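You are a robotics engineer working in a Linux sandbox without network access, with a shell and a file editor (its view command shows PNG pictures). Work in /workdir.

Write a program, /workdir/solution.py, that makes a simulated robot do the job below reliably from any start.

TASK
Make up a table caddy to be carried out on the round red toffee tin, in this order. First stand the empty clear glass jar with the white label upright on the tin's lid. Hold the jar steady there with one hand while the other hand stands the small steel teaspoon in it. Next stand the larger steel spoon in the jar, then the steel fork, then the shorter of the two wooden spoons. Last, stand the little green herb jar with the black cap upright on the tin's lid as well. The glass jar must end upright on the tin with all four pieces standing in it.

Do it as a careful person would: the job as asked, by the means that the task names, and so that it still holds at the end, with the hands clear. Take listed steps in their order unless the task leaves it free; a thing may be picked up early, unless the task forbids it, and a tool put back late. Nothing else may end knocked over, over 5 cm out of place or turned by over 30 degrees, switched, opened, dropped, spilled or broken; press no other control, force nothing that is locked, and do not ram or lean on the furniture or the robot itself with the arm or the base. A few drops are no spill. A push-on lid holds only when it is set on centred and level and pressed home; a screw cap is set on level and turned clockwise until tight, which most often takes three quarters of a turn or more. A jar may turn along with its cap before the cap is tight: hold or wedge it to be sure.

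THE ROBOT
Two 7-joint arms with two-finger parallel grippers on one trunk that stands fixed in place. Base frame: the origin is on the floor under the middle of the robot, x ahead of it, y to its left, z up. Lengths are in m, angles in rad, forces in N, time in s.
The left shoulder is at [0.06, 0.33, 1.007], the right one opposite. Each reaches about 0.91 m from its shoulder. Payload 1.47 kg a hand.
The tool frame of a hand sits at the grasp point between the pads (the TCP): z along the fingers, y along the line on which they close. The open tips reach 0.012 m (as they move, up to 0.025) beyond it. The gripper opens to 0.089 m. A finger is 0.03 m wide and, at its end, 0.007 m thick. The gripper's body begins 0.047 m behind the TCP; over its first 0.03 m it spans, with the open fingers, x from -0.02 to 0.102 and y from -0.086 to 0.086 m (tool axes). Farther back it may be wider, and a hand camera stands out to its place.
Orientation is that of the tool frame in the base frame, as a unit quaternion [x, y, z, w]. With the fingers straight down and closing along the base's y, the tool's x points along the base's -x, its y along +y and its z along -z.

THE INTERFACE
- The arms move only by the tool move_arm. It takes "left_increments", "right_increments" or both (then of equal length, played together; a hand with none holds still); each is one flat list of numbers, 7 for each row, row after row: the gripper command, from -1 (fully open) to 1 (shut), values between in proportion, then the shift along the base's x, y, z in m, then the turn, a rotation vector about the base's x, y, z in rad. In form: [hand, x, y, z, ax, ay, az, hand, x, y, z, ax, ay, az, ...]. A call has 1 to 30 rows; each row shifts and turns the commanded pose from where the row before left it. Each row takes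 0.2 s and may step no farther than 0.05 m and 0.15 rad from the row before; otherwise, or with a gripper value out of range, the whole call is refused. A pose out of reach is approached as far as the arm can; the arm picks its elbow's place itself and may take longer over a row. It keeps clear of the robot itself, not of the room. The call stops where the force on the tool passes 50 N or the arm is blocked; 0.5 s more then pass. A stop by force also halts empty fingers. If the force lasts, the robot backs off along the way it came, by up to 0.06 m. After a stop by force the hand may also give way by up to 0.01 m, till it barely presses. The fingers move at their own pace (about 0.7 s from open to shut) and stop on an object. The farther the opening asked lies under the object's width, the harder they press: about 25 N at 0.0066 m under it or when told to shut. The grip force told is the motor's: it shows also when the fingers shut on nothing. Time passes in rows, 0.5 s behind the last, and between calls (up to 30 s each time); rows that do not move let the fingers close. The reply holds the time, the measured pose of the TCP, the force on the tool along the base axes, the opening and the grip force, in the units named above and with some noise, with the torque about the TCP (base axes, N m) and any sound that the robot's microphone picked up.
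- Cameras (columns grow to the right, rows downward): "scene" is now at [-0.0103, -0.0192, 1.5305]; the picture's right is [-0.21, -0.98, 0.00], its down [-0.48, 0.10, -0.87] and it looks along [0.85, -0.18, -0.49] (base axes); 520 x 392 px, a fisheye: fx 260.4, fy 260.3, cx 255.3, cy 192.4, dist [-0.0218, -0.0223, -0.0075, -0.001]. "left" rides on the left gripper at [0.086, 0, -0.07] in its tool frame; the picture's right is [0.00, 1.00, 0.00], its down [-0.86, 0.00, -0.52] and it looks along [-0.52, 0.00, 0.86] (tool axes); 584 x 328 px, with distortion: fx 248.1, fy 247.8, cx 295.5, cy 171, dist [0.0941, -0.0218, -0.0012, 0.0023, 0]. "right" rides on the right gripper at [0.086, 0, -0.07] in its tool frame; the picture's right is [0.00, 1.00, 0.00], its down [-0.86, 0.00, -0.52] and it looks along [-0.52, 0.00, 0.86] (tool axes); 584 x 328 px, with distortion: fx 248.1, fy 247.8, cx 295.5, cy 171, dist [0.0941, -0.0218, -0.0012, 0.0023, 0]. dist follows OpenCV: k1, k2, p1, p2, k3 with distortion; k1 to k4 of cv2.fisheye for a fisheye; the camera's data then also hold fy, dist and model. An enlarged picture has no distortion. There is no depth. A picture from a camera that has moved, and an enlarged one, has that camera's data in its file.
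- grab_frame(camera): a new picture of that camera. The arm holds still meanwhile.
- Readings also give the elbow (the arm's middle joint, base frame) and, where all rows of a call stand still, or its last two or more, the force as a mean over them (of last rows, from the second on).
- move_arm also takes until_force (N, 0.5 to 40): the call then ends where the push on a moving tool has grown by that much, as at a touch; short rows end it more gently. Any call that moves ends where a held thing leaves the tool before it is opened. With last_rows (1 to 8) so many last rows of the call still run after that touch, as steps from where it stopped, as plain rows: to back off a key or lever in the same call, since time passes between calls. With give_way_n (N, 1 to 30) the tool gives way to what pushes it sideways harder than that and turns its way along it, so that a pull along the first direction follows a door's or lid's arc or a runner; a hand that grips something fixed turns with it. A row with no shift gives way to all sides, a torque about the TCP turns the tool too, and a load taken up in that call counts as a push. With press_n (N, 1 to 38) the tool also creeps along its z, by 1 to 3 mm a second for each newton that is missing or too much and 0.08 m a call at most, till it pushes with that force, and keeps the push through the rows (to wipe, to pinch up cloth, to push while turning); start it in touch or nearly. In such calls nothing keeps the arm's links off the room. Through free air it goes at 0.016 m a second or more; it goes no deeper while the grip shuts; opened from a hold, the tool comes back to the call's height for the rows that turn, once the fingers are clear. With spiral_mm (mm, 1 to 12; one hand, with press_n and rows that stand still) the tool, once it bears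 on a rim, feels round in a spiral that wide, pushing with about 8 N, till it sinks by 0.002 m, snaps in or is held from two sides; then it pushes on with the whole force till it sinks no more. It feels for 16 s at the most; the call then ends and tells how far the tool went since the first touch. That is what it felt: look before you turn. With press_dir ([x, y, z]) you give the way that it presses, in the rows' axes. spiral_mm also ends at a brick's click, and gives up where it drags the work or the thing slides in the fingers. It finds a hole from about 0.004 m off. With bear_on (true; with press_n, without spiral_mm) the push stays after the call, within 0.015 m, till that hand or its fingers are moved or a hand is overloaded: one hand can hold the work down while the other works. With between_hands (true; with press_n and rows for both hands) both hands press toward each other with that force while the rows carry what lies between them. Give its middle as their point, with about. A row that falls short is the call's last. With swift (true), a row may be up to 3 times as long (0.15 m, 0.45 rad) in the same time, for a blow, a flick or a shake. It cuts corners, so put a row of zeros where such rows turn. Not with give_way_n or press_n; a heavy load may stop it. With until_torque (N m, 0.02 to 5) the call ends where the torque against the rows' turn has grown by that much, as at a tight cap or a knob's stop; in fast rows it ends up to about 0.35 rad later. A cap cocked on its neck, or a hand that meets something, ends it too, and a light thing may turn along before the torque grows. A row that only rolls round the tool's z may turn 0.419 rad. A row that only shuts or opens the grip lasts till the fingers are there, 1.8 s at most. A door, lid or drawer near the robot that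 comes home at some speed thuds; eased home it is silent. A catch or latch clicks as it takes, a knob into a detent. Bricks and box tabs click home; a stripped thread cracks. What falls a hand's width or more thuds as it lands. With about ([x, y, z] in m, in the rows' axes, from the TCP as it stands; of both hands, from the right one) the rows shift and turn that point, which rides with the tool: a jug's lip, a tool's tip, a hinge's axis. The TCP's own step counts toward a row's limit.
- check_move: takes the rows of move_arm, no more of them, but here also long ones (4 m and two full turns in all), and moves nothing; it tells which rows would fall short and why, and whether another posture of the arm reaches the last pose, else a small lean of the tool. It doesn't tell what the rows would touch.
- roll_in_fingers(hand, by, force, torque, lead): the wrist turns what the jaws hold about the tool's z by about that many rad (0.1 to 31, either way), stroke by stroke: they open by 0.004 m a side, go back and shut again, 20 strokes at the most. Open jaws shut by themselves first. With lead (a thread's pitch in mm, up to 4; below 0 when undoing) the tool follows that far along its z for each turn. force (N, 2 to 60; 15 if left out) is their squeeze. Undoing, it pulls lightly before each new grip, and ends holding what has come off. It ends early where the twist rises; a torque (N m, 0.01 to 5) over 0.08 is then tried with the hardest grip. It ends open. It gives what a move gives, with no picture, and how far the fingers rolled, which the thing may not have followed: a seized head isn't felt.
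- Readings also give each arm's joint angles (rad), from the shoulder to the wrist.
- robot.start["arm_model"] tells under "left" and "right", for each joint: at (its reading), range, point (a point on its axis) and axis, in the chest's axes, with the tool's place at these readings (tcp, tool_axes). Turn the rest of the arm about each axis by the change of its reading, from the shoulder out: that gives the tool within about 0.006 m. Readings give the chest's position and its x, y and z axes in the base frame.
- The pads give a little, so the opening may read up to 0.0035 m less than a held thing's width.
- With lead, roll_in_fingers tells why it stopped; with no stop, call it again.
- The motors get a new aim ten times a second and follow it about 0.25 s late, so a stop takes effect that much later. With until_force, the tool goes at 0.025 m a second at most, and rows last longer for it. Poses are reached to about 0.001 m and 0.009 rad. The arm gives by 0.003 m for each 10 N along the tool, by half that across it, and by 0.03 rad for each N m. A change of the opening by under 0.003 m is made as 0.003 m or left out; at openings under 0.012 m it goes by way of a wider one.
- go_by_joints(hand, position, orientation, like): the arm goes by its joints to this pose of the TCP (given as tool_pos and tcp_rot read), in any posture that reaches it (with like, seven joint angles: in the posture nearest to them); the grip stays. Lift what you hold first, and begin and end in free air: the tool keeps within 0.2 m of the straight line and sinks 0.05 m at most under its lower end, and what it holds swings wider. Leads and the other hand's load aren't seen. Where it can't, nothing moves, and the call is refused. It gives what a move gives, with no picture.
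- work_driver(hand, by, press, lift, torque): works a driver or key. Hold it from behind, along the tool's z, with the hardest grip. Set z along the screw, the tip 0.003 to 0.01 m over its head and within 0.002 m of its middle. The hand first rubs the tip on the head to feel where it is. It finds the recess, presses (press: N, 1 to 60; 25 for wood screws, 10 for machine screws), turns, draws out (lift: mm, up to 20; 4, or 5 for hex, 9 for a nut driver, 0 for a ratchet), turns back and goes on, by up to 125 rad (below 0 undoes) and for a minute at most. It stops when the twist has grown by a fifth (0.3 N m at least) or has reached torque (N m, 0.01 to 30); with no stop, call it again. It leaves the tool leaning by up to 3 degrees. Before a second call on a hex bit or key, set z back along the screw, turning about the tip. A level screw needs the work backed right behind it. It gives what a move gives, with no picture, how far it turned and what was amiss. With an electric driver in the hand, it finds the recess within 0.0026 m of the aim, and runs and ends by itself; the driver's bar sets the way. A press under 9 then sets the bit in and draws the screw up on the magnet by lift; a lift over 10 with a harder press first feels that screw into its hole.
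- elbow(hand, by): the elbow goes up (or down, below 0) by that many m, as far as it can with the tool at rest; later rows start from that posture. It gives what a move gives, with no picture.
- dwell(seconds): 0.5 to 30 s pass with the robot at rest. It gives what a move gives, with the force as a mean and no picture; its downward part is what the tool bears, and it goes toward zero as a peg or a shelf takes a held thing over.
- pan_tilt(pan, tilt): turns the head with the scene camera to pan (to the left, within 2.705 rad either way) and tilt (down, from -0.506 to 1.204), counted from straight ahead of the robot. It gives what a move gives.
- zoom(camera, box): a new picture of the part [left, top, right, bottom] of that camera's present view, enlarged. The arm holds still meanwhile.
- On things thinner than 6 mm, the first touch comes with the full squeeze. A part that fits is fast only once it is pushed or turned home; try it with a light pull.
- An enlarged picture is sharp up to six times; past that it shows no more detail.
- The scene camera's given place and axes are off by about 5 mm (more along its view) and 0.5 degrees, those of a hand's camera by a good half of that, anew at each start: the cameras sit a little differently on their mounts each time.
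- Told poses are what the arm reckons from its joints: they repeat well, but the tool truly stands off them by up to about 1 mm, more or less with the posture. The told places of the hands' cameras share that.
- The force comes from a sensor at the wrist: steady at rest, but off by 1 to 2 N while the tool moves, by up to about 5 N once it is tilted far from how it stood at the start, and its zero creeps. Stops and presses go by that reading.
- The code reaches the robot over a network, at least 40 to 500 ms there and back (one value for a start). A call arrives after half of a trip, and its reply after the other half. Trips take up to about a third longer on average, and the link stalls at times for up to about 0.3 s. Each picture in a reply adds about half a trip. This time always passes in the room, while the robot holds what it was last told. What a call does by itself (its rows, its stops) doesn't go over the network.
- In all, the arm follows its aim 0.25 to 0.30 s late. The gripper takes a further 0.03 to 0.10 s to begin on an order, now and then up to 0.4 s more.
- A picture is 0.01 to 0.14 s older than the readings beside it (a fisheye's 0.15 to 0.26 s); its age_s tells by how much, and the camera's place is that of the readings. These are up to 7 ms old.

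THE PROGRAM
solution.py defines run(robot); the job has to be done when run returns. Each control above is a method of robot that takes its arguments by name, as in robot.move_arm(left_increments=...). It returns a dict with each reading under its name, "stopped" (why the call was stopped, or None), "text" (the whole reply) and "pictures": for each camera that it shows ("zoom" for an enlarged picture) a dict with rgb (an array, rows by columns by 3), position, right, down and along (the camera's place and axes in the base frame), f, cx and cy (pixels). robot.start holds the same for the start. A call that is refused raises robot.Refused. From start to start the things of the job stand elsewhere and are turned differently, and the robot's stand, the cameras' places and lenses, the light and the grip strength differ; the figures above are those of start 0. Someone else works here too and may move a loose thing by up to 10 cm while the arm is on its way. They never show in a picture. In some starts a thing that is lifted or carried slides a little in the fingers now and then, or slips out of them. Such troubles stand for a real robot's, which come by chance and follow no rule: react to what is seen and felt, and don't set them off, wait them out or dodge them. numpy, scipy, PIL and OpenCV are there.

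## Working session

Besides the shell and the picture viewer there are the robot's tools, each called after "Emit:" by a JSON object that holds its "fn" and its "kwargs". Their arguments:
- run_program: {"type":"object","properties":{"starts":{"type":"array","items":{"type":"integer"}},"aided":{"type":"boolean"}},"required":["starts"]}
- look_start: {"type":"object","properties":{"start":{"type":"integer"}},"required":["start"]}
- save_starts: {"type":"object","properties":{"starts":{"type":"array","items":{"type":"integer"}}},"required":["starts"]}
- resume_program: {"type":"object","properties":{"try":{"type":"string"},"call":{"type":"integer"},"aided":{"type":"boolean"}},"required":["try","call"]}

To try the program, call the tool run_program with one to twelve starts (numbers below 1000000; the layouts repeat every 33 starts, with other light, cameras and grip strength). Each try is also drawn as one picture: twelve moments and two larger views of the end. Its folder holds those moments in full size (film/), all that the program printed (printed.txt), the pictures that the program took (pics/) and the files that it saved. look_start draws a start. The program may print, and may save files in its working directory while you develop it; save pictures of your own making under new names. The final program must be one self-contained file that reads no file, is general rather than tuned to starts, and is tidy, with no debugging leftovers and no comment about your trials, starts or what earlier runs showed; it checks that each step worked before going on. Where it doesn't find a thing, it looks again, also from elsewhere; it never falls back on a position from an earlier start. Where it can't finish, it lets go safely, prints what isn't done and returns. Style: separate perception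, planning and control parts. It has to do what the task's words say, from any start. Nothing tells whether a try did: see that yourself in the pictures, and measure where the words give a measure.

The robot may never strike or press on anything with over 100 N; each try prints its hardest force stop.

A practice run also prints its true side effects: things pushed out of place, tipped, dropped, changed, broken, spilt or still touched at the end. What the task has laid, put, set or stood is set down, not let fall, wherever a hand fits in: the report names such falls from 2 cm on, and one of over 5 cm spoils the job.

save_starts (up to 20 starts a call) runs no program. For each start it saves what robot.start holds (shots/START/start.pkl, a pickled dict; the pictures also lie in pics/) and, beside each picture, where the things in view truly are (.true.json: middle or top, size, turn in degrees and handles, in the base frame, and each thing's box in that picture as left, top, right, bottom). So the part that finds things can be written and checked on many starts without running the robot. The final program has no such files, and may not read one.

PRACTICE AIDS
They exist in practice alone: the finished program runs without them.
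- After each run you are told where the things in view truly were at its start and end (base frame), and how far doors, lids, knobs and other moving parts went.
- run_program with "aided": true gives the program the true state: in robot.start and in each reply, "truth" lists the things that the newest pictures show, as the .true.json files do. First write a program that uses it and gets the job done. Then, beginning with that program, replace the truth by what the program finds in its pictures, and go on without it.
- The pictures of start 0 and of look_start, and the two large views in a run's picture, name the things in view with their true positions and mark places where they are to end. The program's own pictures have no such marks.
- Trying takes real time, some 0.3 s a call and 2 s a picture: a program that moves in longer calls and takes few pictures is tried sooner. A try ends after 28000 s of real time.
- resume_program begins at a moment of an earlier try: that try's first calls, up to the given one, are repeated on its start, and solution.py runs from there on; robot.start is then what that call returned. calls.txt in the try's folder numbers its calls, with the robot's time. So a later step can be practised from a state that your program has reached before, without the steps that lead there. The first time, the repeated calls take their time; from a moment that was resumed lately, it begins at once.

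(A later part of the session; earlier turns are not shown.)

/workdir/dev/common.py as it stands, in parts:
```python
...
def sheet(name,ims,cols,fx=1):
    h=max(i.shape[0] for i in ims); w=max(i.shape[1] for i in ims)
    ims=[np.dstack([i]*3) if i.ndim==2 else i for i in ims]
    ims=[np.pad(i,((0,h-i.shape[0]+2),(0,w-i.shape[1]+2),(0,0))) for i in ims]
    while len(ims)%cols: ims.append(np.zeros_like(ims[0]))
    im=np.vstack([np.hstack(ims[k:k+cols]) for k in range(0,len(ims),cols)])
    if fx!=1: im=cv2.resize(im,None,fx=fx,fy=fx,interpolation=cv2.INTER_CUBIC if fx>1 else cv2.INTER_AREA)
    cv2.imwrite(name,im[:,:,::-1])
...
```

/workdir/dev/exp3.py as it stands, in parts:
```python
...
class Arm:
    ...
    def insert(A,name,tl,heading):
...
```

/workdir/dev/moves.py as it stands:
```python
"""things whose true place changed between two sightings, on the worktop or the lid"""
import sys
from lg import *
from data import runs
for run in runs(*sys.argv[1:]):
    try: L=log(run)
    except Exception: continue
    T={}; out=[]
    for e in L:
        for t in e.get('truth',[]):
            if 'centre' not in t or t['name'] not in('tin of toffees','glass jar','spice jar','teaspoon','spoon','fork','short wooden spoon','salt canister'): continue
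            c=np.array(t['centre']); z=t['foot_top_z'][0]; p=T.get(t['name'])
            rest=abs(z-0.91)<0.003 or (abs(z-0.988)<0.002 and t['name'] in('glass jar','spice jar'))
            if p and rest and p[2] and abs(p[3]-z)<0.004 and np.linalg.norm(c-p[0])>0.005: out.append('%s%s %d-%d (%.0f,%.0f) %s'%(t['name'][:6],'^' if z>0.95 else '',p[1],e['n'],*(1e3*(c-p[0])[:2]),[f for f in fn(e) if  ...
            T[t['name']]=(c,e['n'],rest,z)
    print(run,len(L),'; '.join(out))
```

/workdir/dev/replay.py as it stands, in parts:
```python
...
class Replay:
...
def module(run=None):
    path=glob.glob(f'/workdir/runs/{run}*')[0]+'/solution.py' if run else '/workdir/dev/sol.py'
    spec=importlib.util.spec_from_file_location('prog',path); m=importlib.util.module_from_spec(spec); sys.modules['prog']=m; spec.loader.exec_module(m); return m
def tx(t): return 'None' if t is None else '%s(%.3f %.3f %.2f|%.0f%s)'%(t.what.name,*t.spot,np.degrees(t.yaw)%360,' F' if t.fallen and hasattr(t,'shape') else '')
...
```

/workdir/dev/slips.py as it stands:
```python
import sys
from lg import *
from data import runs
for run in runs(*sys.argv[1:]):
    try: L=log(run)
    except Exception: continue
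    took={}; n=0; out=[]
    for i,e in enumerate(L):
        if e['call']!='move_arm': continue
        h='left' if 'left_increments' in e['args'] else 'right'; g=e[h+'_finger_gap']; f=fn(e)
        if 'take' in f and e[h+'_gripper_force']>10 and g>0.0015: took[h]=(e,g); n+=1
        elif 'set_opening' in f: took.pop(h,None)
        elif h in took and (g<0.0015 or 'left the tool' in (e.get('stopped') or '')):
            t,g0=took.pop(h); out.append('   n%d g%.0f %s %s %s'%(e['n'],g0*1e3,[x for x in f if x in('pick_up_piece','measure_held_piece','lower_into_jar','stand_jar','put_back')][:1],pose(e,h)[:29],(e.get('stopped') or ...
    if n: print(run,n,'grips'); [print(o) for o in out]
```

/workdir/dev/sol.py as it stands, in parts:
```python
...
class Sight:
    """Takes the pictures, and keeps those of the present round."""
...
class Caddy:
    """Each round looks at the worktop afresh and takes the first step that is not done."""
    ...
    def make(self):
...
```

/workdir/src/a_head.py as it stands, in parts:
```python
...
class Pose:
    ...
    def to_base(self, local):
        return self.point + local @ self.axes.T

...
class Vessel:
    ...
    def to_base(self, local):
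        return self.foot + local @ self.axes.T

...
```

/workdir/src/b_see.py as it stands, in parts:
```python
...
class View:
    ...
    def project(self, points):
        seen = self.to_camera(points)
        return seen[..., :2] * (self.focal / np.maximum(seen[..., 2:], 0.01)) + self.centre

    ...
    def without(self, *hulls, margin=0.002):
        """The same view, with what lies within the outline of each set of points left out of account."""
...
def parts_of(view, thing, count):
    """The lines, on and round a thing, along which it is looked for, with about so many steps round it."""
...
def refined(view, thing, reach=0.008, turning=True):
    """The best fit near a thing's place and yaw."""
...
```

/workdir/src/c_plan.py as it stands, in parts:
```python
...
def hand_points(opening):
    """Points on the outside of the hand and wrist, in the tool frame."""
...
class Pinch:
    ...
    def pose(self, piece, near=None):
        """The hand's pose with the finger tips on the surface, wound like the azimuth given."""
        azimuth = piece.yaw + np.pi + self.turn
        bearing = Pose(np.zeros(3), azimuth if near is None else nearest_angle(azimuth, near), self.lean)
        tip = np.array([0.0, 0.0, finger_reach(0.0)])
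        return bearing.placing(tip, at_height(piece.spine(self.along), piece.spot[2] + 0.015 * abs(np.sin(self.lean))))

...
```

Emit:
{"fn": "run_program", "kwargs": {"starts": [11,19,72,3], "aided": true}}

```text
start 11: the program ran to its end; ended at 506 s after 174 calls; force stops 0; side effects: none; picture: runs/016_start11/film.png
truly, at the start (base frame, m): glass jar middle [0.694, -0.234, 0.967], turned 119.0 degrees; tin of toffees middle [0.507, -0.106, 0.949], turned -179.0 degrees; teaspoon middle [0.53, -0.23, 0.917], turned 0.0 degrees; glass jar top [0.694, -0.234, 0.914], turned 119.0 degrees; spoon middle [0.455, 0.14, 0.919], turned -90.0 degrees; fork middle [0.52, 0.15, 0.921], turned -90.0 degrees; short wooden spoon middle [0.39, 0.15, 0.916], turned 0.0 degrees; spice jar middle [0.383, -0.249, 0.959], turned 101.0 degrees; blender plug middle [0.612, 0.057, 0.927], turned -58.0 degrees; scouring sponge middle [0.58, 0.31, 0.924]; salt lid middle [0.678, -0.112, 1.048], turned -142.0 degrees; tomato middle [0.654, 0.274, 0.954], turned 110.0 degrees; lime middle [0.696, 0.212, 0.96], turned -89.0 degrees; apricot middle [0.643, 0.316, 0.949], turned -90.0 degrees; courgette middle [0.731, 0.132, 0.95], turned -90.0 degrees; salt canister middle [0.678, -0.112, 0.981], turned -142.0 degrees
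truly, at the end (base frame, m): glass jar middle [0.519, -0.079, 1.045], turned 103.0 degrees; tin of toffees middle [0.507, -0.106, 0.949], turned -179.0 degrees; teaspoon middle [0.649, -0.257, 0.917], turned 2.0 degrees; glass jar top [0.519, -0.079, 0.992], turned 103.0 degrees; spoon middle [0.455, 0.14, 0.919], turned -90.0 degrees; fork middle [0.52, 0.15, 0.921], turned -90.0 degrees; short wooden spoon middle [0.39, 0.15, 0.916], turned 0.0 degrees; spice jar middle [0.383, -0.249, 0.959], turned 101.0 degrees; front left ring knob middle [0.364, -0.452, 0.812], turned to 0.0 degrees (shut 0.0, open 180.0); scouring sponge middle [0.58, 0.31, 0.924]; front right ring knob middle [0.364, -0.524, 0.812], turned to 0.0 degrees (shut 0.0, open 180.0); rear left ring knob middle [0.364, -0.596, 0.812], turned to 0.0 degrees (shut 0.0, open 180.0); apricot middle [0.643, 0.316, 0.949], turned -90.0 degrees; tomato middle [0.67, 0.357, 0.955], turned 160.0 degrees; tomato middle [0.654, 0.274, 0.954], turned 110.0 degrees; rear right ring knob middle [0.364, -0.668, 0.812], turned to 0.0 degrees (shut 0.0, open 180.0)
truly, parts that move: cutlery drawer slides from 0 (shut) to 370 (open) mm: 0 at the start, 0 to 0 on the way, 0 at the end; front left ring knob turns from 0 (shut) to 180 (open) degrees: 0 at the start, 0 to 0 on the way, 0 at the end; front right ring knob turns from 0 (shut) to 180 (open) degrees: 0 at the start, 0 to 0 on the way, 0 at the end; rear left ring knob turns from 0 (shut) to 180 (open) degrees: 0 at the start, 0 to 0 on the way, 0 at the end; rear right ring knob turns from 0 (shut) to 180 (open) degrees: 0 at the start, 0 to 0 on the way, 0 at the end; blender button slides from 0 (shut) to 2 (open) mm: -0 at the start, -0 to -0 on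 the way, -0 at the end; utensil drawer slides from 0 (shut) to 370 (open) mm: 0 at the start, 0 to 0 on the way, 0 at the end
Setback: the glass jar has moved.
Setback: the glass jar has moved.
Setback: the glass jar has moved.
Setback: the glass jar has moved.
Setback: the glass jar has moved.
Setback: the glass jar has moved.
Setback: the glass jar has moved.
Setback: the glass jar has moved.
Setback: the glass jar has moved.
Not in place: teaspoon, spoon, fork, short wooden spoon, herb jar.

start 19: the program ran to its end; ended at 635 s after 259 calls; force stops 0; side effects: none; picture: runs/016_start19/film.png
truly, at the start (base frame, m): glass jar middle [0.757, -0.174, 0.967], turned 107.0 degrees; tin of toffees middle [0.53, -0.03, 0.949], turned -90.0 degrees; teaspoon middle [0.58, -0.18, 0.917], turned 0.0 degrees; glass jar top [0.757, -0.174, 0.914], turned 107.0 degrees; spoon middle [0.505, 0.19, 0.919], turned -90.0 degrees; fork middle [0.57, 0.2, 0.921], turned -90.0 degrees; short wooden spoon middle [0.44, 0.2, 0.916], turned 0.0 degrees; spice jar middle [0.437, -0.173, 0.959], turned 51.0 degrees
truly, at the end (base frame, m): glass jar middle [0.562, -0.014, 1.045], turned 91.0 degrees; tin of toffees middle [0.53, -0.03, 0.949], turned -90.0 degrees; teaspoon middle [0.568, -0.023, 1.054], turned -139.0 degrees; glass jar top [0.562, -0.014, 0.992], turned 91.0 degrees; spoon middle [0.582, -0.028, 1.078], turned 95.0 degrees; fork middle [0.562, -0.028, 1.077], turned 109.0 degrees; short wooden spoon middle [0.575, -0.033, 1.106], turned 24.0 degrees; spice jar middle [0.51, -0.08, 1.037], turned 52.0 degrees; front left ring knob middle [0.414, -0.402, 0.812], turned to 0.0 degrees (shut 0.0, open 180.0); front right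 ring knob middle [0.414, -0.474, 0.812], turned to 0.0 degrees (shut 0.0, open 180.0); rear left ring knob middle [0.414, -0.546, 0.812], turned to 0.0 degrees (shut 0.0, open 180.0); scouring sponge middle [0.63, 0.36, 0.924]; rear right ring knob middle [0.414, -0.618, 0.812], turned to 0.0 degrees (shut 0.0, open 180.0); apricot middle [0.693, 0.366, 0.949], turned -90.0 degrees; tomato middle [0.704, 0.324, 0.954], turned 110.0 degrees; tomato middle [0.72, 0.407, 0.955], turned 160.0 degrees
truly, parts that move: front left ring knob turns from 0 (shut) to 180 (open) degrees: 0 at the start, 0 to 0 on the way, 0 at the end; front right ring knob turns from 0 (shut) to 180 (open) degrees: 0 at the start, 0 to 0 on the way, 0 at the end; rear left ring knob turns from 0 (shut) to 180 (open) degrees: 0 at the start, 0 to 0 on the way, 0 at the end; rear right ring knob turns from 0 (shut) to 180 (open) degrees: 0 at the start, 0 to 0 on the way, 0 at the end; utensil drawer slides from 0 (shut) to 370 (open) mm: 0 at the start, 0 to 0 on the way, 0 at the end; blender button slides from 0 (shut) to 2 (open) mm: -0 at the start, -0 to -0 on the way, -0 at the end
Setback: the right hand lost its load.
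Setback: the glass jar has moved.
Setback: the right hand lost its load.
The caddy is made up.

start 72: the program ran to its end; ended at 619 s after 237 calls; force stops 0; side effects: none; picture: runs/016_start72/film.png
truly, at the start (base frame, m): glass jar middle [0.666, -0.227, 0.967], turned -159.0 degrees; tin of toffees middle [0.48, -0.08, 0.949], turned -90.0 degrees; teaspoon middle [0.53, -0.23, 0.917], turned 0.0 degrees; glass jar top [0.666, -0.227, 0.914], turned -159.0 degrees; spoon middle [0.455, 0.14, 0.919], turned -90.0 degrees; fork middle [0.52, 0.15, 0.921], turned -90.0 degrees; short wooden spoon middle [0.39, 0.15, 0.916], turned 0.0 degrees; spice jar middle [0.403, -0.254, 0.959], turned -164.0 degrees; salt lid middle [0.678, -0.112, 1.048], turned -142.0 degrees; blender plug middle [0.612, 0.057, 0.927], turned -58.0 degrees
truly, at the end (base frame, m): glass jar middle [0.492, -0.054, 1.045], turned -157.0 degrees; tin of toffees middle [0.48, -0.08, 0.949], turned -90.0 degrees; teaspoon middle [0.529, -0.175, 0.968], turned 160.0 degrees; glass jar top [0.492, -0.054, 0.992], turned -157.0 degrees; spoon middle [0.455, 0.14, 0.919], turned -90.0 degrees; fork middle [0.52, 0.15, 0.921], turned -90.0 degrees; short wooden spoon middle [0.39, 0.15, 0.916], turned 0.0 degrees; spice jar middle [0.403, -0.254, 0.959], turned -164.0 degrees; front left ring knob middle [0.364, -0.452, 0.812], turned to 0.0 degrees (shut 0.0, open 180.0); scouring sponge middle [0.58, 0.31, 0.924]; front right ring knob middle [0.364, -0.524, 0.812], turned to 0.0 degrees (shut 0.0, open 180.0); rear left ring knob middle [0.364, -0.596, 0.812], turned to 0.0 degrees (shut 0.0, open 180.0); apricot middle [0.643, 0.316, 0.949], turned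 -90.0 degrees; tomato middle [0.67, 0.358, 0.955], turned 160.0 degrees; tomato middle [0.654, 0.274, 0.954], turned 110.0 degrees; rear right ring knob middle [0.364, -0.668, 0.812], turned to 0.0 degrees (shut 0.0, open 180.0)
truly, parts that move: cutlery drawer slides from 0 (shut) to 370 (open) mm: 0 at the start, 0 to 0 on the way, 0 at the end; front left ring knob turns from 0 (shut) to 180 (open) degrees: 0 at the start, 0 to 0 on the way, 0 at the end; front right ring knob turns from 0 (shut) to 180 (open) degrees: 0 at the start, 0 to 0 on the way, 0 at the end; rear left ring knob turns from 0 (shut) to 180 (open) degrees: 0 at the start, 0 to 0 on the way, 0 at the end; rear right ring knob turns from 0 (shut) to 180 (open) degrees: 0 at the start, 0 to 0 on the way, 0 at the end; blender button slides from 0 (shut) to 2 (open) mm: -0 at the start, -0 to -0 on the way, -0 at the end; utensil drawer slides from 0 (shut) to 370 (open) mm: 0 at the start, 0 to 0 on the way, 0 at the end
Setback: the right hand lost its load.
Setback: the teaspoon is not where it was seen.
Setback: the teaspoon is not where it was seen.
Setback: the teaspoon is not where it was seen.
Not in place: teaspoon, spoon, fork, short wooden spoon, herb jar.

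start 3: the program ran to its end; ended at 510 s after 203 calls; force stops 0; side effects: none; picture: runs/016_start3/film.png
truly, at the start (base frame, m): glass jar middle [0.734, -0.186, 0.967], turned -98.0 degrees; tin of toffees middle [0.48, -0.03, 0.949], turned -90.0 degrees; teaspoon middle [0.528, -0.162, 0.917], turned -1.0 degrees; spoon middle [0.455, 0.19, 0.919], turned -90.0 degrees; fork middle [0.52, 0.2, 0.921], turned -90.0 degrees; short wooden spoon middle [0.39, 0.2, 0.916], turned 0.0 degrees; spice jar middle [0.384, -0.175, 0.959], turned -152.0 degrees; blender plug middle [0.612, 0.107, 0.927], turned -58.0 degrees; salt lid middle [0.678, -0.062, 1.048], turned -142.0 degrees; scouring sponge middle [0.58, 0.36, 0.924]; tomato middle [0.654, 0.324, 0.954], turned 110.0 degrees; lime middle [0.696, 0.262, 0.96], turned -89.0 degrees; apricot middle [0.643, 0.366, 0.949], turned -90.0 degrees; salt canister middle [0.678, -0.062, 0.981], turned -142.0 degrees; courgette middle [0.731, 0.182, 0.95], turned -90.0 degrees
truly, at the end (base frame, m): glass jar middle [0.502, -0.01, 1.045], turned -95.0 degrees; tin of toffees middle [0.48, -0.03, 0.949], turned -90.0 degrees; teaspoon middle [0.52, -0.007, 1.053], turned -93.0 degrees; glass jar top [0.502, -0.01, 0.992], turned -95.0 degrees; spoon middle [0.519, -0.028, 1.079], turned 124.0 degrees; fork middle [0.513, -0.018, 1.077], turned 132.0 degrees; short wooden spoon middle [0.513, -0.035, 1.102], turned 22.0 degrees; spice jar middle [0.457, -0.079, 1.037], turned -154.0 degrees; front left ring knob middle [0.364, -0.402, 0.812], turned to 0.0 degrees (shut 0.0, open 180.0); scouring sponge middle [0.58, 0.36, 0.924]; front right ring knob middle [0.364, -0.474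, 0.812], turned to 0.0 degrees (shut 0.0, open 180.0); rear left ring knob middle [0.364, -0.546, 0.812], turned to 0.0 degrees (shut 0.0, open 180.0); apricot middle [0.643, 0.366, 0.949], turned -90.0 degrees; tomato middle [0.654, 0.324, 0.954], turned 110.0 degrees; tomato middle [0.67, 0.407, 0.955], turned 160.0 degrees; rear right ring knob middle [0.364, -0.618, 0.812], turned to 0.0 degrees (shut 0.0, open 180.0)
truly, parts that move: hood fan button slides from 0 (shut) to 2 (open) mm: -0 at the start, -0 to -0 on the way, -0 at the end; cutlery drawer slides from 0 (shut) to 370 (open) mm: 0 at the start, 0 to 0 on the way, 0 at the end; front left ring knob turns from 0 (shut) to 180 (open) degrees: 0 at the start, 0 to 0 on the way, 0 at the end; front right ring knob turns from 0 (shut) to 180 (open) degrees: 0 at the start, 0 to 0 on the way, 0 at the end; rear left ring knob turns from 0 (shut) to 180 (open) degrees: 0 at the start, 0 to 0 on the way, 0 at the end; rear right ring knob turns from 0 (shut) to 180 (open) degrees: 0 at the start, 0 to 0 on the way, 0 at the end; blender button slides from 0 (shut) to 2 (open) mm: -0 at the start, -0 to -0 on the way, -0 at the end; utensil drawer slides from 0 (shut) to 370 (open) mm: 0 at the start, 0 to 0 on the way, 0 at the end
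Setback: the fork did not go down to the jar's floor.
The caddy is made up.
```

```bash
cd /workdir/dev; python3 slips.py 016; python3 moves.py 016; cat > /tmp/a.py <<'E'
import sys; sys.path.insert(0,'/workdir/dev')
from replay import *
import data
ims=[]
for run,stop in(('016_start11',80),('016_start19',120),('016_start3',70)):
    m=module(run); R=Replay(run,stop); C=m.Caddy(R); f0=m.Sight.on_lid_now
    def f(self,jar,arms):
        view = self.lid_view.without(*(arm.pose.to_base(m.hand_points(arm.opening)) for arm in arms)); fit=m.refined(view,jar,0.06); f2=m.refined(self.lid_view,jar,0.06)
        print(run,R.n,tx(jar),tx(fit.thing),'%.1f'%fit.rating,'unmasked',tx(f2.thing),'%.1f'%f2.rating)
        im=view.rgb.copy(); im[view.visible<0.5]//=2
        for t,c in((jar,(0,255,255)),(fit.thing,(255,0,255))):
            for p in view.project(m.parts_of(view,t,60)['outline'][:,0]): cv2.circle(im,tuple(int(a) for a in p),1,c,-1)
        if len(ims)<2 or run!='016_start11': ims.append(im[170:,60:460])
        return f0(self,jar,arms)
    m.Sight.on_lid_now=f
    try: C.make()
    except End: pass
sheet('/tmp/s.png',ims[:6],3)
E
python3 /tmp/a.py
```

```text
016_start11 1 grips
016_start19 12 grips
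   n75 g8 ['pick_up_piece'] R(0.562 -0.203 1.018| 178  8) stopped in row 5 (
   n134 g9 ['pick_up_piece'] R(0.558 -0.196 0.991|-168  0) stopped in row 4 (
016_start3 8 grips
016_start72 4 grips
   n75 g9 [] R(0.472 -0.119 1.239|  64 69) stopped in row 26 
016_start11 175 
016_start19 260 glass ^ 91-92 (-16,-26) ['steady_glass']; glass ^ 106-107 (18,22) []; fork 206-207 (5,0) []; glass ^ 212-213 (15,-2) []; glass ^ 233-234 (3,-9) []
016_start3 204 glass ^ 177-178 (4,-4) []
016_start72 238 glass ^ 95-96 (28,-27) []; glass ^ 96-97 (-3,3) []
016_start11 64 glass jar(0.523 -0.074 0.99|10) glass jar(0.515 -0.079 0.99|7) 5.0 unmasked glass jar(0.515 -0.079 0.99|7) 5.0
Setback: the glass jar has moved.
016_start11 77 glass jar(0.523 -0.074 0.99|7) glass jar(0.515 -0.079 0.99|7) 4.9 unmasked glass jar(0.515 -0.079 0.99|7) 4.9
Setback: the glass jar has moved.
016_start19 66 glass jar(0.543 -0.005 0.99|13) glass jar(0.547 0.000 0.99|8) 5.8 unmasked glass jar(0.547 0.000 0.99|8) 5.8
Setback: the right hand lost its load.
016_start19 93 glass jar(0.542 -0.005 0.99|11) glass jar(0.530 -0.026 0.99|7) 6.2 unmasked glass jar(0.530 -0.026 0.99|7) 6.2
Setback: the glass jar has moved.
016_start3 65 glass jar(0.494 -0.006 0.99|94) glass jar(0.491 -0.004 0.99|87) 5.8 unmasked glass jar(0.491 -0.004 0.99|87) 5.8
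```

View /tmp/s.png

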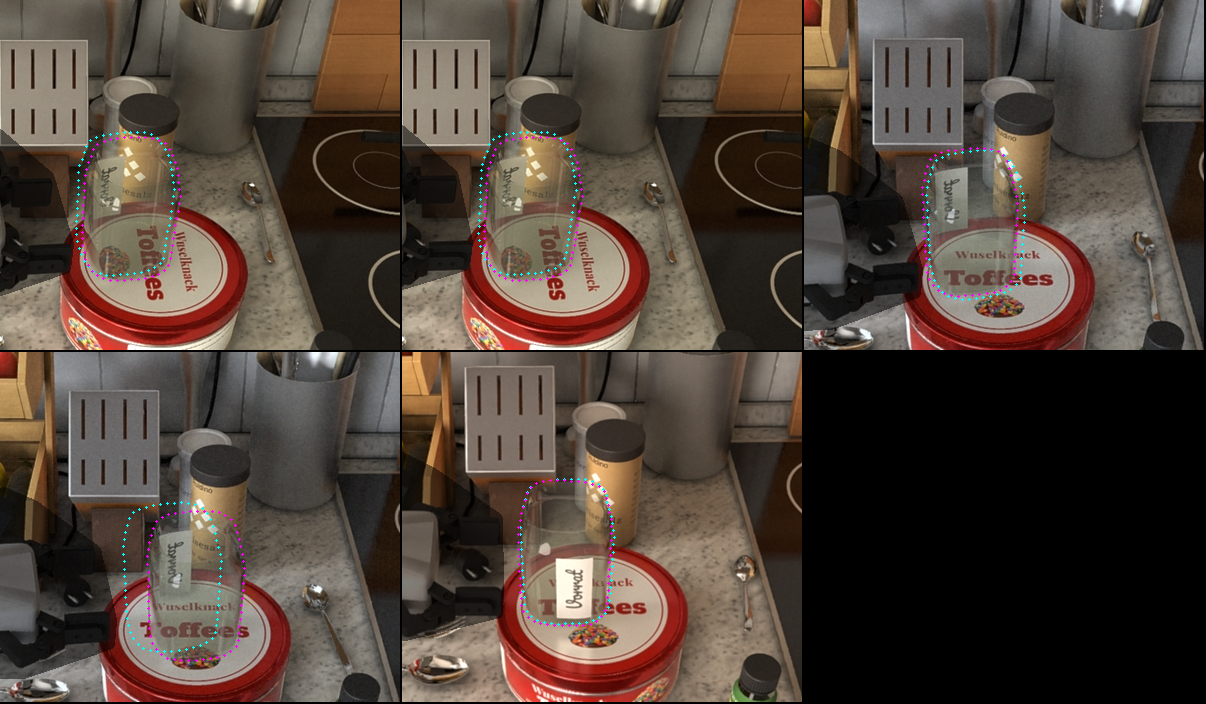

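```bash
cd /workdir; ls; wc -l src/*.py; cat src/e_job.py
```

```text
__pycache__
dev
pics
runs
shots
solution.py
src
start0
  286 src/a_head.py
  492 src/b_see.py
  156 src/b_see2.py
  386 src/c_plan.py
  198 src/d_control.py
  362 src/e_job.py
 1880 total


# ======================================================================================
# The job
# ======================================================================================

STEPS = (GLASS, *KINDS, HERB)
TRIES_A_STEP, MOST_ROUNDS = 10, 45
LOOK_HEIGHT = WORKTOP + 0.36
NEAR_LOOKOUTS = ((0.66, -0.15), (0.52, -0.16), (0.5, 0.22))
FAR_LOOKOUTS = ((0.68, -0.34), (0.48, -0.38), (0.42, -0.12), (0.5, 0.02), (0.48, 0.36))


class Caddy:
    """Each round looks at the worktop afresh and takes the first step that is not done."""

    def __init__(self, robot):
        self.link = Link(robot)
        self.left, self.right = Arm(self.link, "left"), Arm(self.link, "right")
        self.sight = Sight(self.link)
        self.things = {}          # where each thing was last seen, by its shape or kind
        self.seen = set()         # those that were seen in this round
        self.in_jar = []          # the pieces that stand in the jar
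        self.lid_view = None      # the head's view of the lid at the beginning of the round
        self.carried = None       # the piece that was picked up in the last round
        self.signs = set()        # what speaks for its being in the jar
        self.tries = []           # the step of each round
        self.holds = {step: [] for step in STEPS}       # the grips that have been tried
        self.reached_for = []     # the sightings of pieces that have been acted on
        self.slid = set()         # the pieces that have been slid into the open

    # ---------------------------------------------------------------- what is known

    def others(self, what):
        return [thing for other, thing in self.things.items() if other is not what]

    def vessels_seen(self, but=None):
        return [thing for thing in self.others(but) if isinstance(thing, Vessel) and thing.what in self.seen]

    def posts(self, without=None):
        """All known things but one, as obstacles."""
        posts = [entry for thing in self.others(without) for entry in posts_of(thing)]
        return posts + (contents_posts(self.things[GLASS], self.in_jar) if self.in_jar else [])

    def note(self, thing):
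        if thing is not None:
            self.things[thing.what] = thing
            self.seen.add(thing.what)

    def is_done(self, step):
        if isinstance(step, Kind):
            return step in self.in_jar
        if not {TIN, step} <= self.seen or not stands_on(self.things[step], self.things[TIN]):
            return False
        return step is HERB or bool(self.in_jar) or apart(self.things[GLASS].spot, glass_seat(self.things[TIN])) < 0.016

    def arms_for(self, spot):
        """The arm on that side of the tin, and the other one."""
        middle = self.things[TIN].spot[1] if TIN in self.things else 0.0
        return (self.left, self.right) if spot[1] > middle + 0.04 else (self.right, self.left)

    def planned(self, purpose, planner, arm, *arguments):
        """A plan from where the arm is, or else from its rest posture."""
        plan = planner(arm, *arguments)
        if plan is None and not arm.is_parked:
            arm.park()
            plan = planner(arm, *arguments)
        if plan is None:
            raise NoWay(f"there is no way to {purpose}")
        return plan

    # ---------------------------------------------------------------- looking

    def survey(self):
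        """Take stock with the head while both hands are out of the way."""
        self.sight.scan()
        self.seen, last_lid_view = set(), self.lid_view
        self.make_out(TIN)
        if not self.find(TIN):
            raise Setback("the toffee tin is not to be seen")
        self.clear_hands()
        self.lid_view = self.sight.look_at_lid(self.things[TIN])
        for shape in (SALT, HERB, GLASS):
            self.make_out(shape, fallen=shape is HERB and shape in self.tries)
        carried, self.carried = self.carried, None
        if carried and newly_in_jar(self.lid_view.against(last_lid_view), carried, self.things[GLASS]) > 0.42:
            self.add_sign(carried, "shows in the jar")

    def make_out(self, shape, fallen=False):
        """Note a vessel if this round's pictures show it. If it has not moved, its place is known better already."""
        known, vessel = self.things.get(shape), self.sight.vessel(shape, self.vessels_seen(shape), fallen)
        self.note(known if known and vessel and agree(known, vessel, 0.005) else vessel)

    def add_sign(self, kind, sign):
        """A piece counts as standing in the jar once two things speak for it."""
        self.signs.add(sign)
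        if len(self.signs) >= 2:
            self.in_jar.append(kind)
            self.things.pop(kind, None)
            self.signs = set()

    def go_over(self, arm, spot, height):
        """Bring the hand's camera to over a spot, with the other hand out of the way."""
        (self.left if arm is self.right else self.right).park()
        arm.set_opening(FULL_OPENING)
        arm.go(*self.planned("look from above", plan_look, arm, spot, height, self.posts()).reach)

    def look_from(self, lookouts):
        """Tells whether any of them was in reach."""
        count = len(self.sight.hand_views)
        for spot in lookouts:
            arm, _ = self.arms_for(spot)
            with suppress(NoWay):
                self.go_over(arm, spot, LOOK_HEIGHT)
                self.sight.look_with(arm)
        return len(self.sight.hand_views) > count

    def make_out_pieces(self, wanted, anywhere):
        """Note the pieces that this round's pictures show. The wanted one is believed only after a look from above it."""
        lying, vessels = {kind: self.things.get(kind) for kind in KINDS if kind not in self.in_jar}, self.vessels_seen()
        for _ in range(3):
            fits = self.sight.pieces(wanted, lying, vessels, anywhere, self.reached_for)
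            rating, piece = fits.get(wanted, best_of([]))
            if rating < 5.0 or self.sight.has_been_over(piece.spot) or not self.look_from([piece.spot]):
                break
        for fit in fits.values():
            if self.sight.bears_out(fit, vessels):
                self.note(fit.thing)

    def find(self, what):
        """Look with the hands' cameras: where the thing was last seen, then from ever more lookouts."""
        last = [self.things[what].spot] if what in self.things else []
        for stage, lookouts in enumerate((last, NEAR_LOOKOUTS, FAR_LOOKOUTS)):
            if what in self.seen or not len(lookouts):
                continue
            self.look_from(lookouts)
            if isinstance(what, Shape):
                self.make_out(what, fallen=what is not TIN and (stage == 2 or what in self.tries))
            if isinstance(what, Kind) or not any(kind in self.things for kind in KINDS):
                self.make_out_pieces(what, anywhere=stage > 0)
        return what in self.seen

    def look_closely(self, arm, what, from_above=False):
        """The thing as the hand's camera sees it now, close to where it was."""
        thing = self.sight.close_look(arm, self.things[what], self.vessels_seen(what), from_above)
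        if thing is None:
            raise Setback(f"the {what.name} is not where it was seen")
        return thing

    def look_down_on(self, arm, shape):
        jar = self.things[shape]
        self.go_over(arm, jar.spot, max(jar.hull()[:, 2].max() + 0.2, LOOK_HEIGHT))
        self.note(self.look_closely(arm, shape, from_above=True))

    def check_tin(self, *arms):
        """An arm may hide the tin from the head, so its own camera looks too."""
        tin = self.things[TIN]
        if any(has_moved(view, tin) for view in [self.sight.close_up(tin.on_axis(0.1), 0.17), *map(self.sight.hand_view, arms)]):
            raise Setback("the tin has moved")

    def check_glass(self, within):
        """Follow the jar on the lid if it has shifted by no more than that."""
        known = self.things[GLASS]
        glass = self.sight.on_lid_now(known, (self.left, self.right))
        if glass is None or not agree(glass, known, within):
            raise Setback("the glass jar has moved")
        if not agree(glass, known, 0.007):
            self.note(glass)

    def align_head(self):
        """Let a hand see the tin too, and take its word for where that is."""
        tin = self.things[TIN]
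        self.go_over(self.right, tin.spot, LOOK_HEIGHT)
        truly = self.look_closely(self.right, TIN)
        self.right.park()
        self.check_tin()
        self.sight.align_head(tin.on_axis(TIN.height), truly.on_axis(TIN.height))
        self.note(truly)

    # ---------------------------------------------------------------- the jars

    def correction(self, arm, shape):
        """How far a last look on the way in moves the grip. The glass jar all but fills the jaws, and
        its place is known better from above, so for it that look only tells whether it is still there."""
        shift = self.look_closely(arm, shape).spot - self.things[shape].spot
        return shift * (shape is not GLASS)

    def stand_jar(self, arm, shape, seat, bearings):
        """Grip the jar, bring it to over its seat and lower it till it meets the lid."""
        if self.things[shape].period:
            self.look_down_on(arm, shape)
        plan = self.planned(f"the {shape.name}", plan_jar, arm, self.things[shape], seat, bearings,
                            self.posts(shape), self.holds[shape])
        high, hover, grip = plan.reach
        self.holds[shape].append(grip)
        arm.set_opening(jar_opening(shape))
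        arm.go(high)
        arm.go(hover, step=0.02)
        shift = self.correction(arm, shape)
        arm.clear_height = hover.point[2] + 0.015
        arm.creep(hover.moved(shift), grip.moved(shift))
        arm.take(2 * shape.radius - 0.005, 2 * shape.radius + 0.004, shape.name)
        arm.go(arm.pose.moved(0.015 * UP), plan.carry[0].moved(shift), *plan.carry[1:-2], step=0.022)
        arm.way_out = -0.07 * heading(plan.carry[-1].azimuth) if shape is HERB else None
        arm.go(*plan.carry[-2:], step=0.022)
        self.check_tin(arm)
        if not arm.feel(arm.pose.moved(-(CARRY_GAP + 0.012) * UP), force=4.0):
            raise Setback(f"the {shape.name} did not meet the lid")
        arm.let_go()
        arm.clear_height = LID + shape.height + 0.045
        self.things[shape] = Vessel(shape, seat, arm.pose.azimuth)

    def stand_glass(self):
        arm, _ = self.arms_for(self.things[GLASS].spot)
        self.stand_jar(arm, GLASS, glass_seat(self.things[TIN]), -arm.sign * deg([0, 12, 24, 85, 100]))

    def stand_herb(self):
        arm, _ = self.arms_for(self.things[HERB].spot)
        glass = self.things[GLASS]
        seat = herb_seat(self.things[TIN], glass, arm.sign)
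        self.stand_jar(arm, HERB, seat, azimuth_of(glass.spot - seat) + deg([0, 15, -15]))

    # ---------------------------------------------------------------- the cutlery

    def steady_glass(self, arm):
        self.look_down_on(arm, GLASS)
        arm.park()
        high, back, grip = self.planned("steady the glass jar", plan_steadying, arm, self.things[GLASS]).reach
        arm.go(high, back)
        self.sight.look_at_lid(self.things[TIN])
        self.check_glass(0.007)
        arm.way_out = -0.09 * heading(grip.azimuth)
        arm.creep(grip)
        arm.take(2 * GLASS.radius - 0.005, 2 * GLASS.radius + 0.004, GLASS.name)

    def hover_over(self, arm, kind, plan):
        """Go to over the piece, look at it once more, and give the hover and grip poses for it."""
        self.reached_for.append(self.things[kind])
        arm.set_opening(PINCH_OPENING)
        arm.go(plan.reach[0])
        arm.creep(plan.reach[1])
        self.note(self.look_closely(arm, kind))
        return plan.pinch.reach(self.things[kind], arm.pose.azimuth)

    def slide_into_the_open(self, arm, kind):
        is_free = self.sight.open_worktop(self.vessels_seen())
        plan = self.planned(f"the {kind.name}", plan_slide, arm, self.things[kind], self.posts(kind), is_free)
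        hover, press = self.hover_over(arm, kind, plan)
        arm.set_opening(0.0)
        if not arm.feel(hover, press.moved(-0.004 * UP)) or arm.pose.point[2] > press.point[2] + 0.022:
            raise Setback(f"the finger did not come down on the {kind.name}")
        shift = plan.carry[0].point - plan.reach[-1].point
        arm.move(arm.pose.moved(shift), step=0.008, press_n=4.0)
        self.things[kind] = replace(shifted(self.things[kind], shift), is_new=True)

    def pick_up_piece(self, arm, kind, plan):
        hover, grip = self.hover_over(arm, kind, plan)
        self.holds[kind].append(plan.pinch)
        if not arm.feel(hover, grip.moved(-0.006 * UP)) or arm.pose.point[2] > grip.point[2] + 0.01:
            raise Setback(f"the fingers did not get down beside the {kind.name}")
        arm.take(EMPTY_GAP, 0.016, kind.name)
        self.carried, self.signs, self.things[kind] = kind, set(), replace(self.things[kind], is_new=True)
        arm.go(arm.pose.moved(0.015 * UP), arm.pose.at(plan.carry[0].point[2]), step=0.02)
        return plan.pinch.held_spine(self.things[kind])

    def measure_held_piece(self, arm, kind, spine):
        """Learn from the head's view how the piece now sits in the fingers."""
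        before = self.sight.lid_view
        rating, spine = fit_held(self.sight.look_at_lid(self.things[TIN]).against(before), arm.pose, kind, spine)
        if rating < 0.4:
            raise Setback(f"the {kind.name} is not to be seen in the fingers")
        return spine

    def lower_into_jar(self, arm, kind, spine):
        """Feel down to the jar's floor, at another place if something is in the way."""
        azimuth = arm.pose.azimuth
        for aside in (0.0, 0.01, -0.01):
            entry = entry_poses(self.things[GLASS], azimuth, spine, aside)
            arm.go(entry[0], step=0.015)
            arm.way_out = -0.05 * heading(azimuth) + 0.02 * UP
            arm.feel(*entry[1:])
            if arm.pose.to_base(spine[0])[2] < LID + 0.03:
                return
        raise Setback(f"the {kind.name} did not go down to the jar's floor")

    def stand_piece(self, kind):
        arm, other = self.arms_for(self.things[kind].spot)
        other.park()
        if kind is TEASPOON:
            arm.park()
        try:
            plan = self.planned(f"the {kind.name}", plan_piece, arm, self.things[kind], self.things[GLASS],
                                self.posts(kind), 0.001 if kind in self.slid else 0.005, self.holds[kind])
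        except NoWay:
            self.slid.add(kind)
            self.slide_into_the_open(arm, kind)
            return
        if kind is TEASPOON:
            self.steady_glass(other)
        spine = self.pick_up_piece(arm, kind, plan)
        arm.go(*plan.carry[1:])
        spine = self.measure_held_piece(arm, kind, spine)
        if kind is not TEASPOON:
            self.check_glass(0.025)
        self.lower_into_jar(arm, kind, spine)
        arm.let_go()
        self.add_sign(kind, "was let go on the jar's floor")

    # ---------------------------------------------------------------- the whole

    def clear_hands(self):
        """The hand that steadies the jar lets go last."""
        for arm in sorted((self.left, self.right), key=lambda arm: len(arm.trail) == 1):
            arm.park()

    def take_step(self, step):
        if isinstance(step, Kind) and not self.find(step):
            self.add_sign(step, "lies nowhere")
            if not self.is_done(step):
                raise Setback(f"the {step.name} is not to be seen")
        elif isinstance(step, Kind):
            self.stand_piece(step)
        elif step not in self.seen:
            raise Setback(f"the {step.name} is not to be seen")
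        elif step is GLASS:
            self.stand_glass()
        else:
            self.stand_herb()

    def play_round(self):
        """Tells whether there is more to be done, and hope of doing it."""
        self.clear_hands()
        self.survey()
        if self.sight.head_error is None:
            self.align_head()
            return True
        self.find(GLASS)
        self.find(HERB)
        step = next((step for step in STEPS if not self.is_done(step)), None)
        upset = step is GLASS and GLASS in self.seen and self.in_jar
        if step is None or upset or self.tries.count(step) >= TRIES_A_STEP:
            return False
        self.tries.append(step)
        self.take_step(step)
        return True

    def make(self):
        self.sight.turn_head()
        for _ in range(MOST_ROUNDS):
            try:
                if not self.play_round():
                    break
            except Setback as setback:
                print(f"Setback: {setback}.")
        with suppress(Setback):
            self.clear_hands()
        undone = [step.name for step in STEPS if not self.is_done(step)]
        print(f"Not in place: {', '.join(undone)}." if undone else "The caddy is made up.")


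def run(robot):
    Caddy(robot).make()
```

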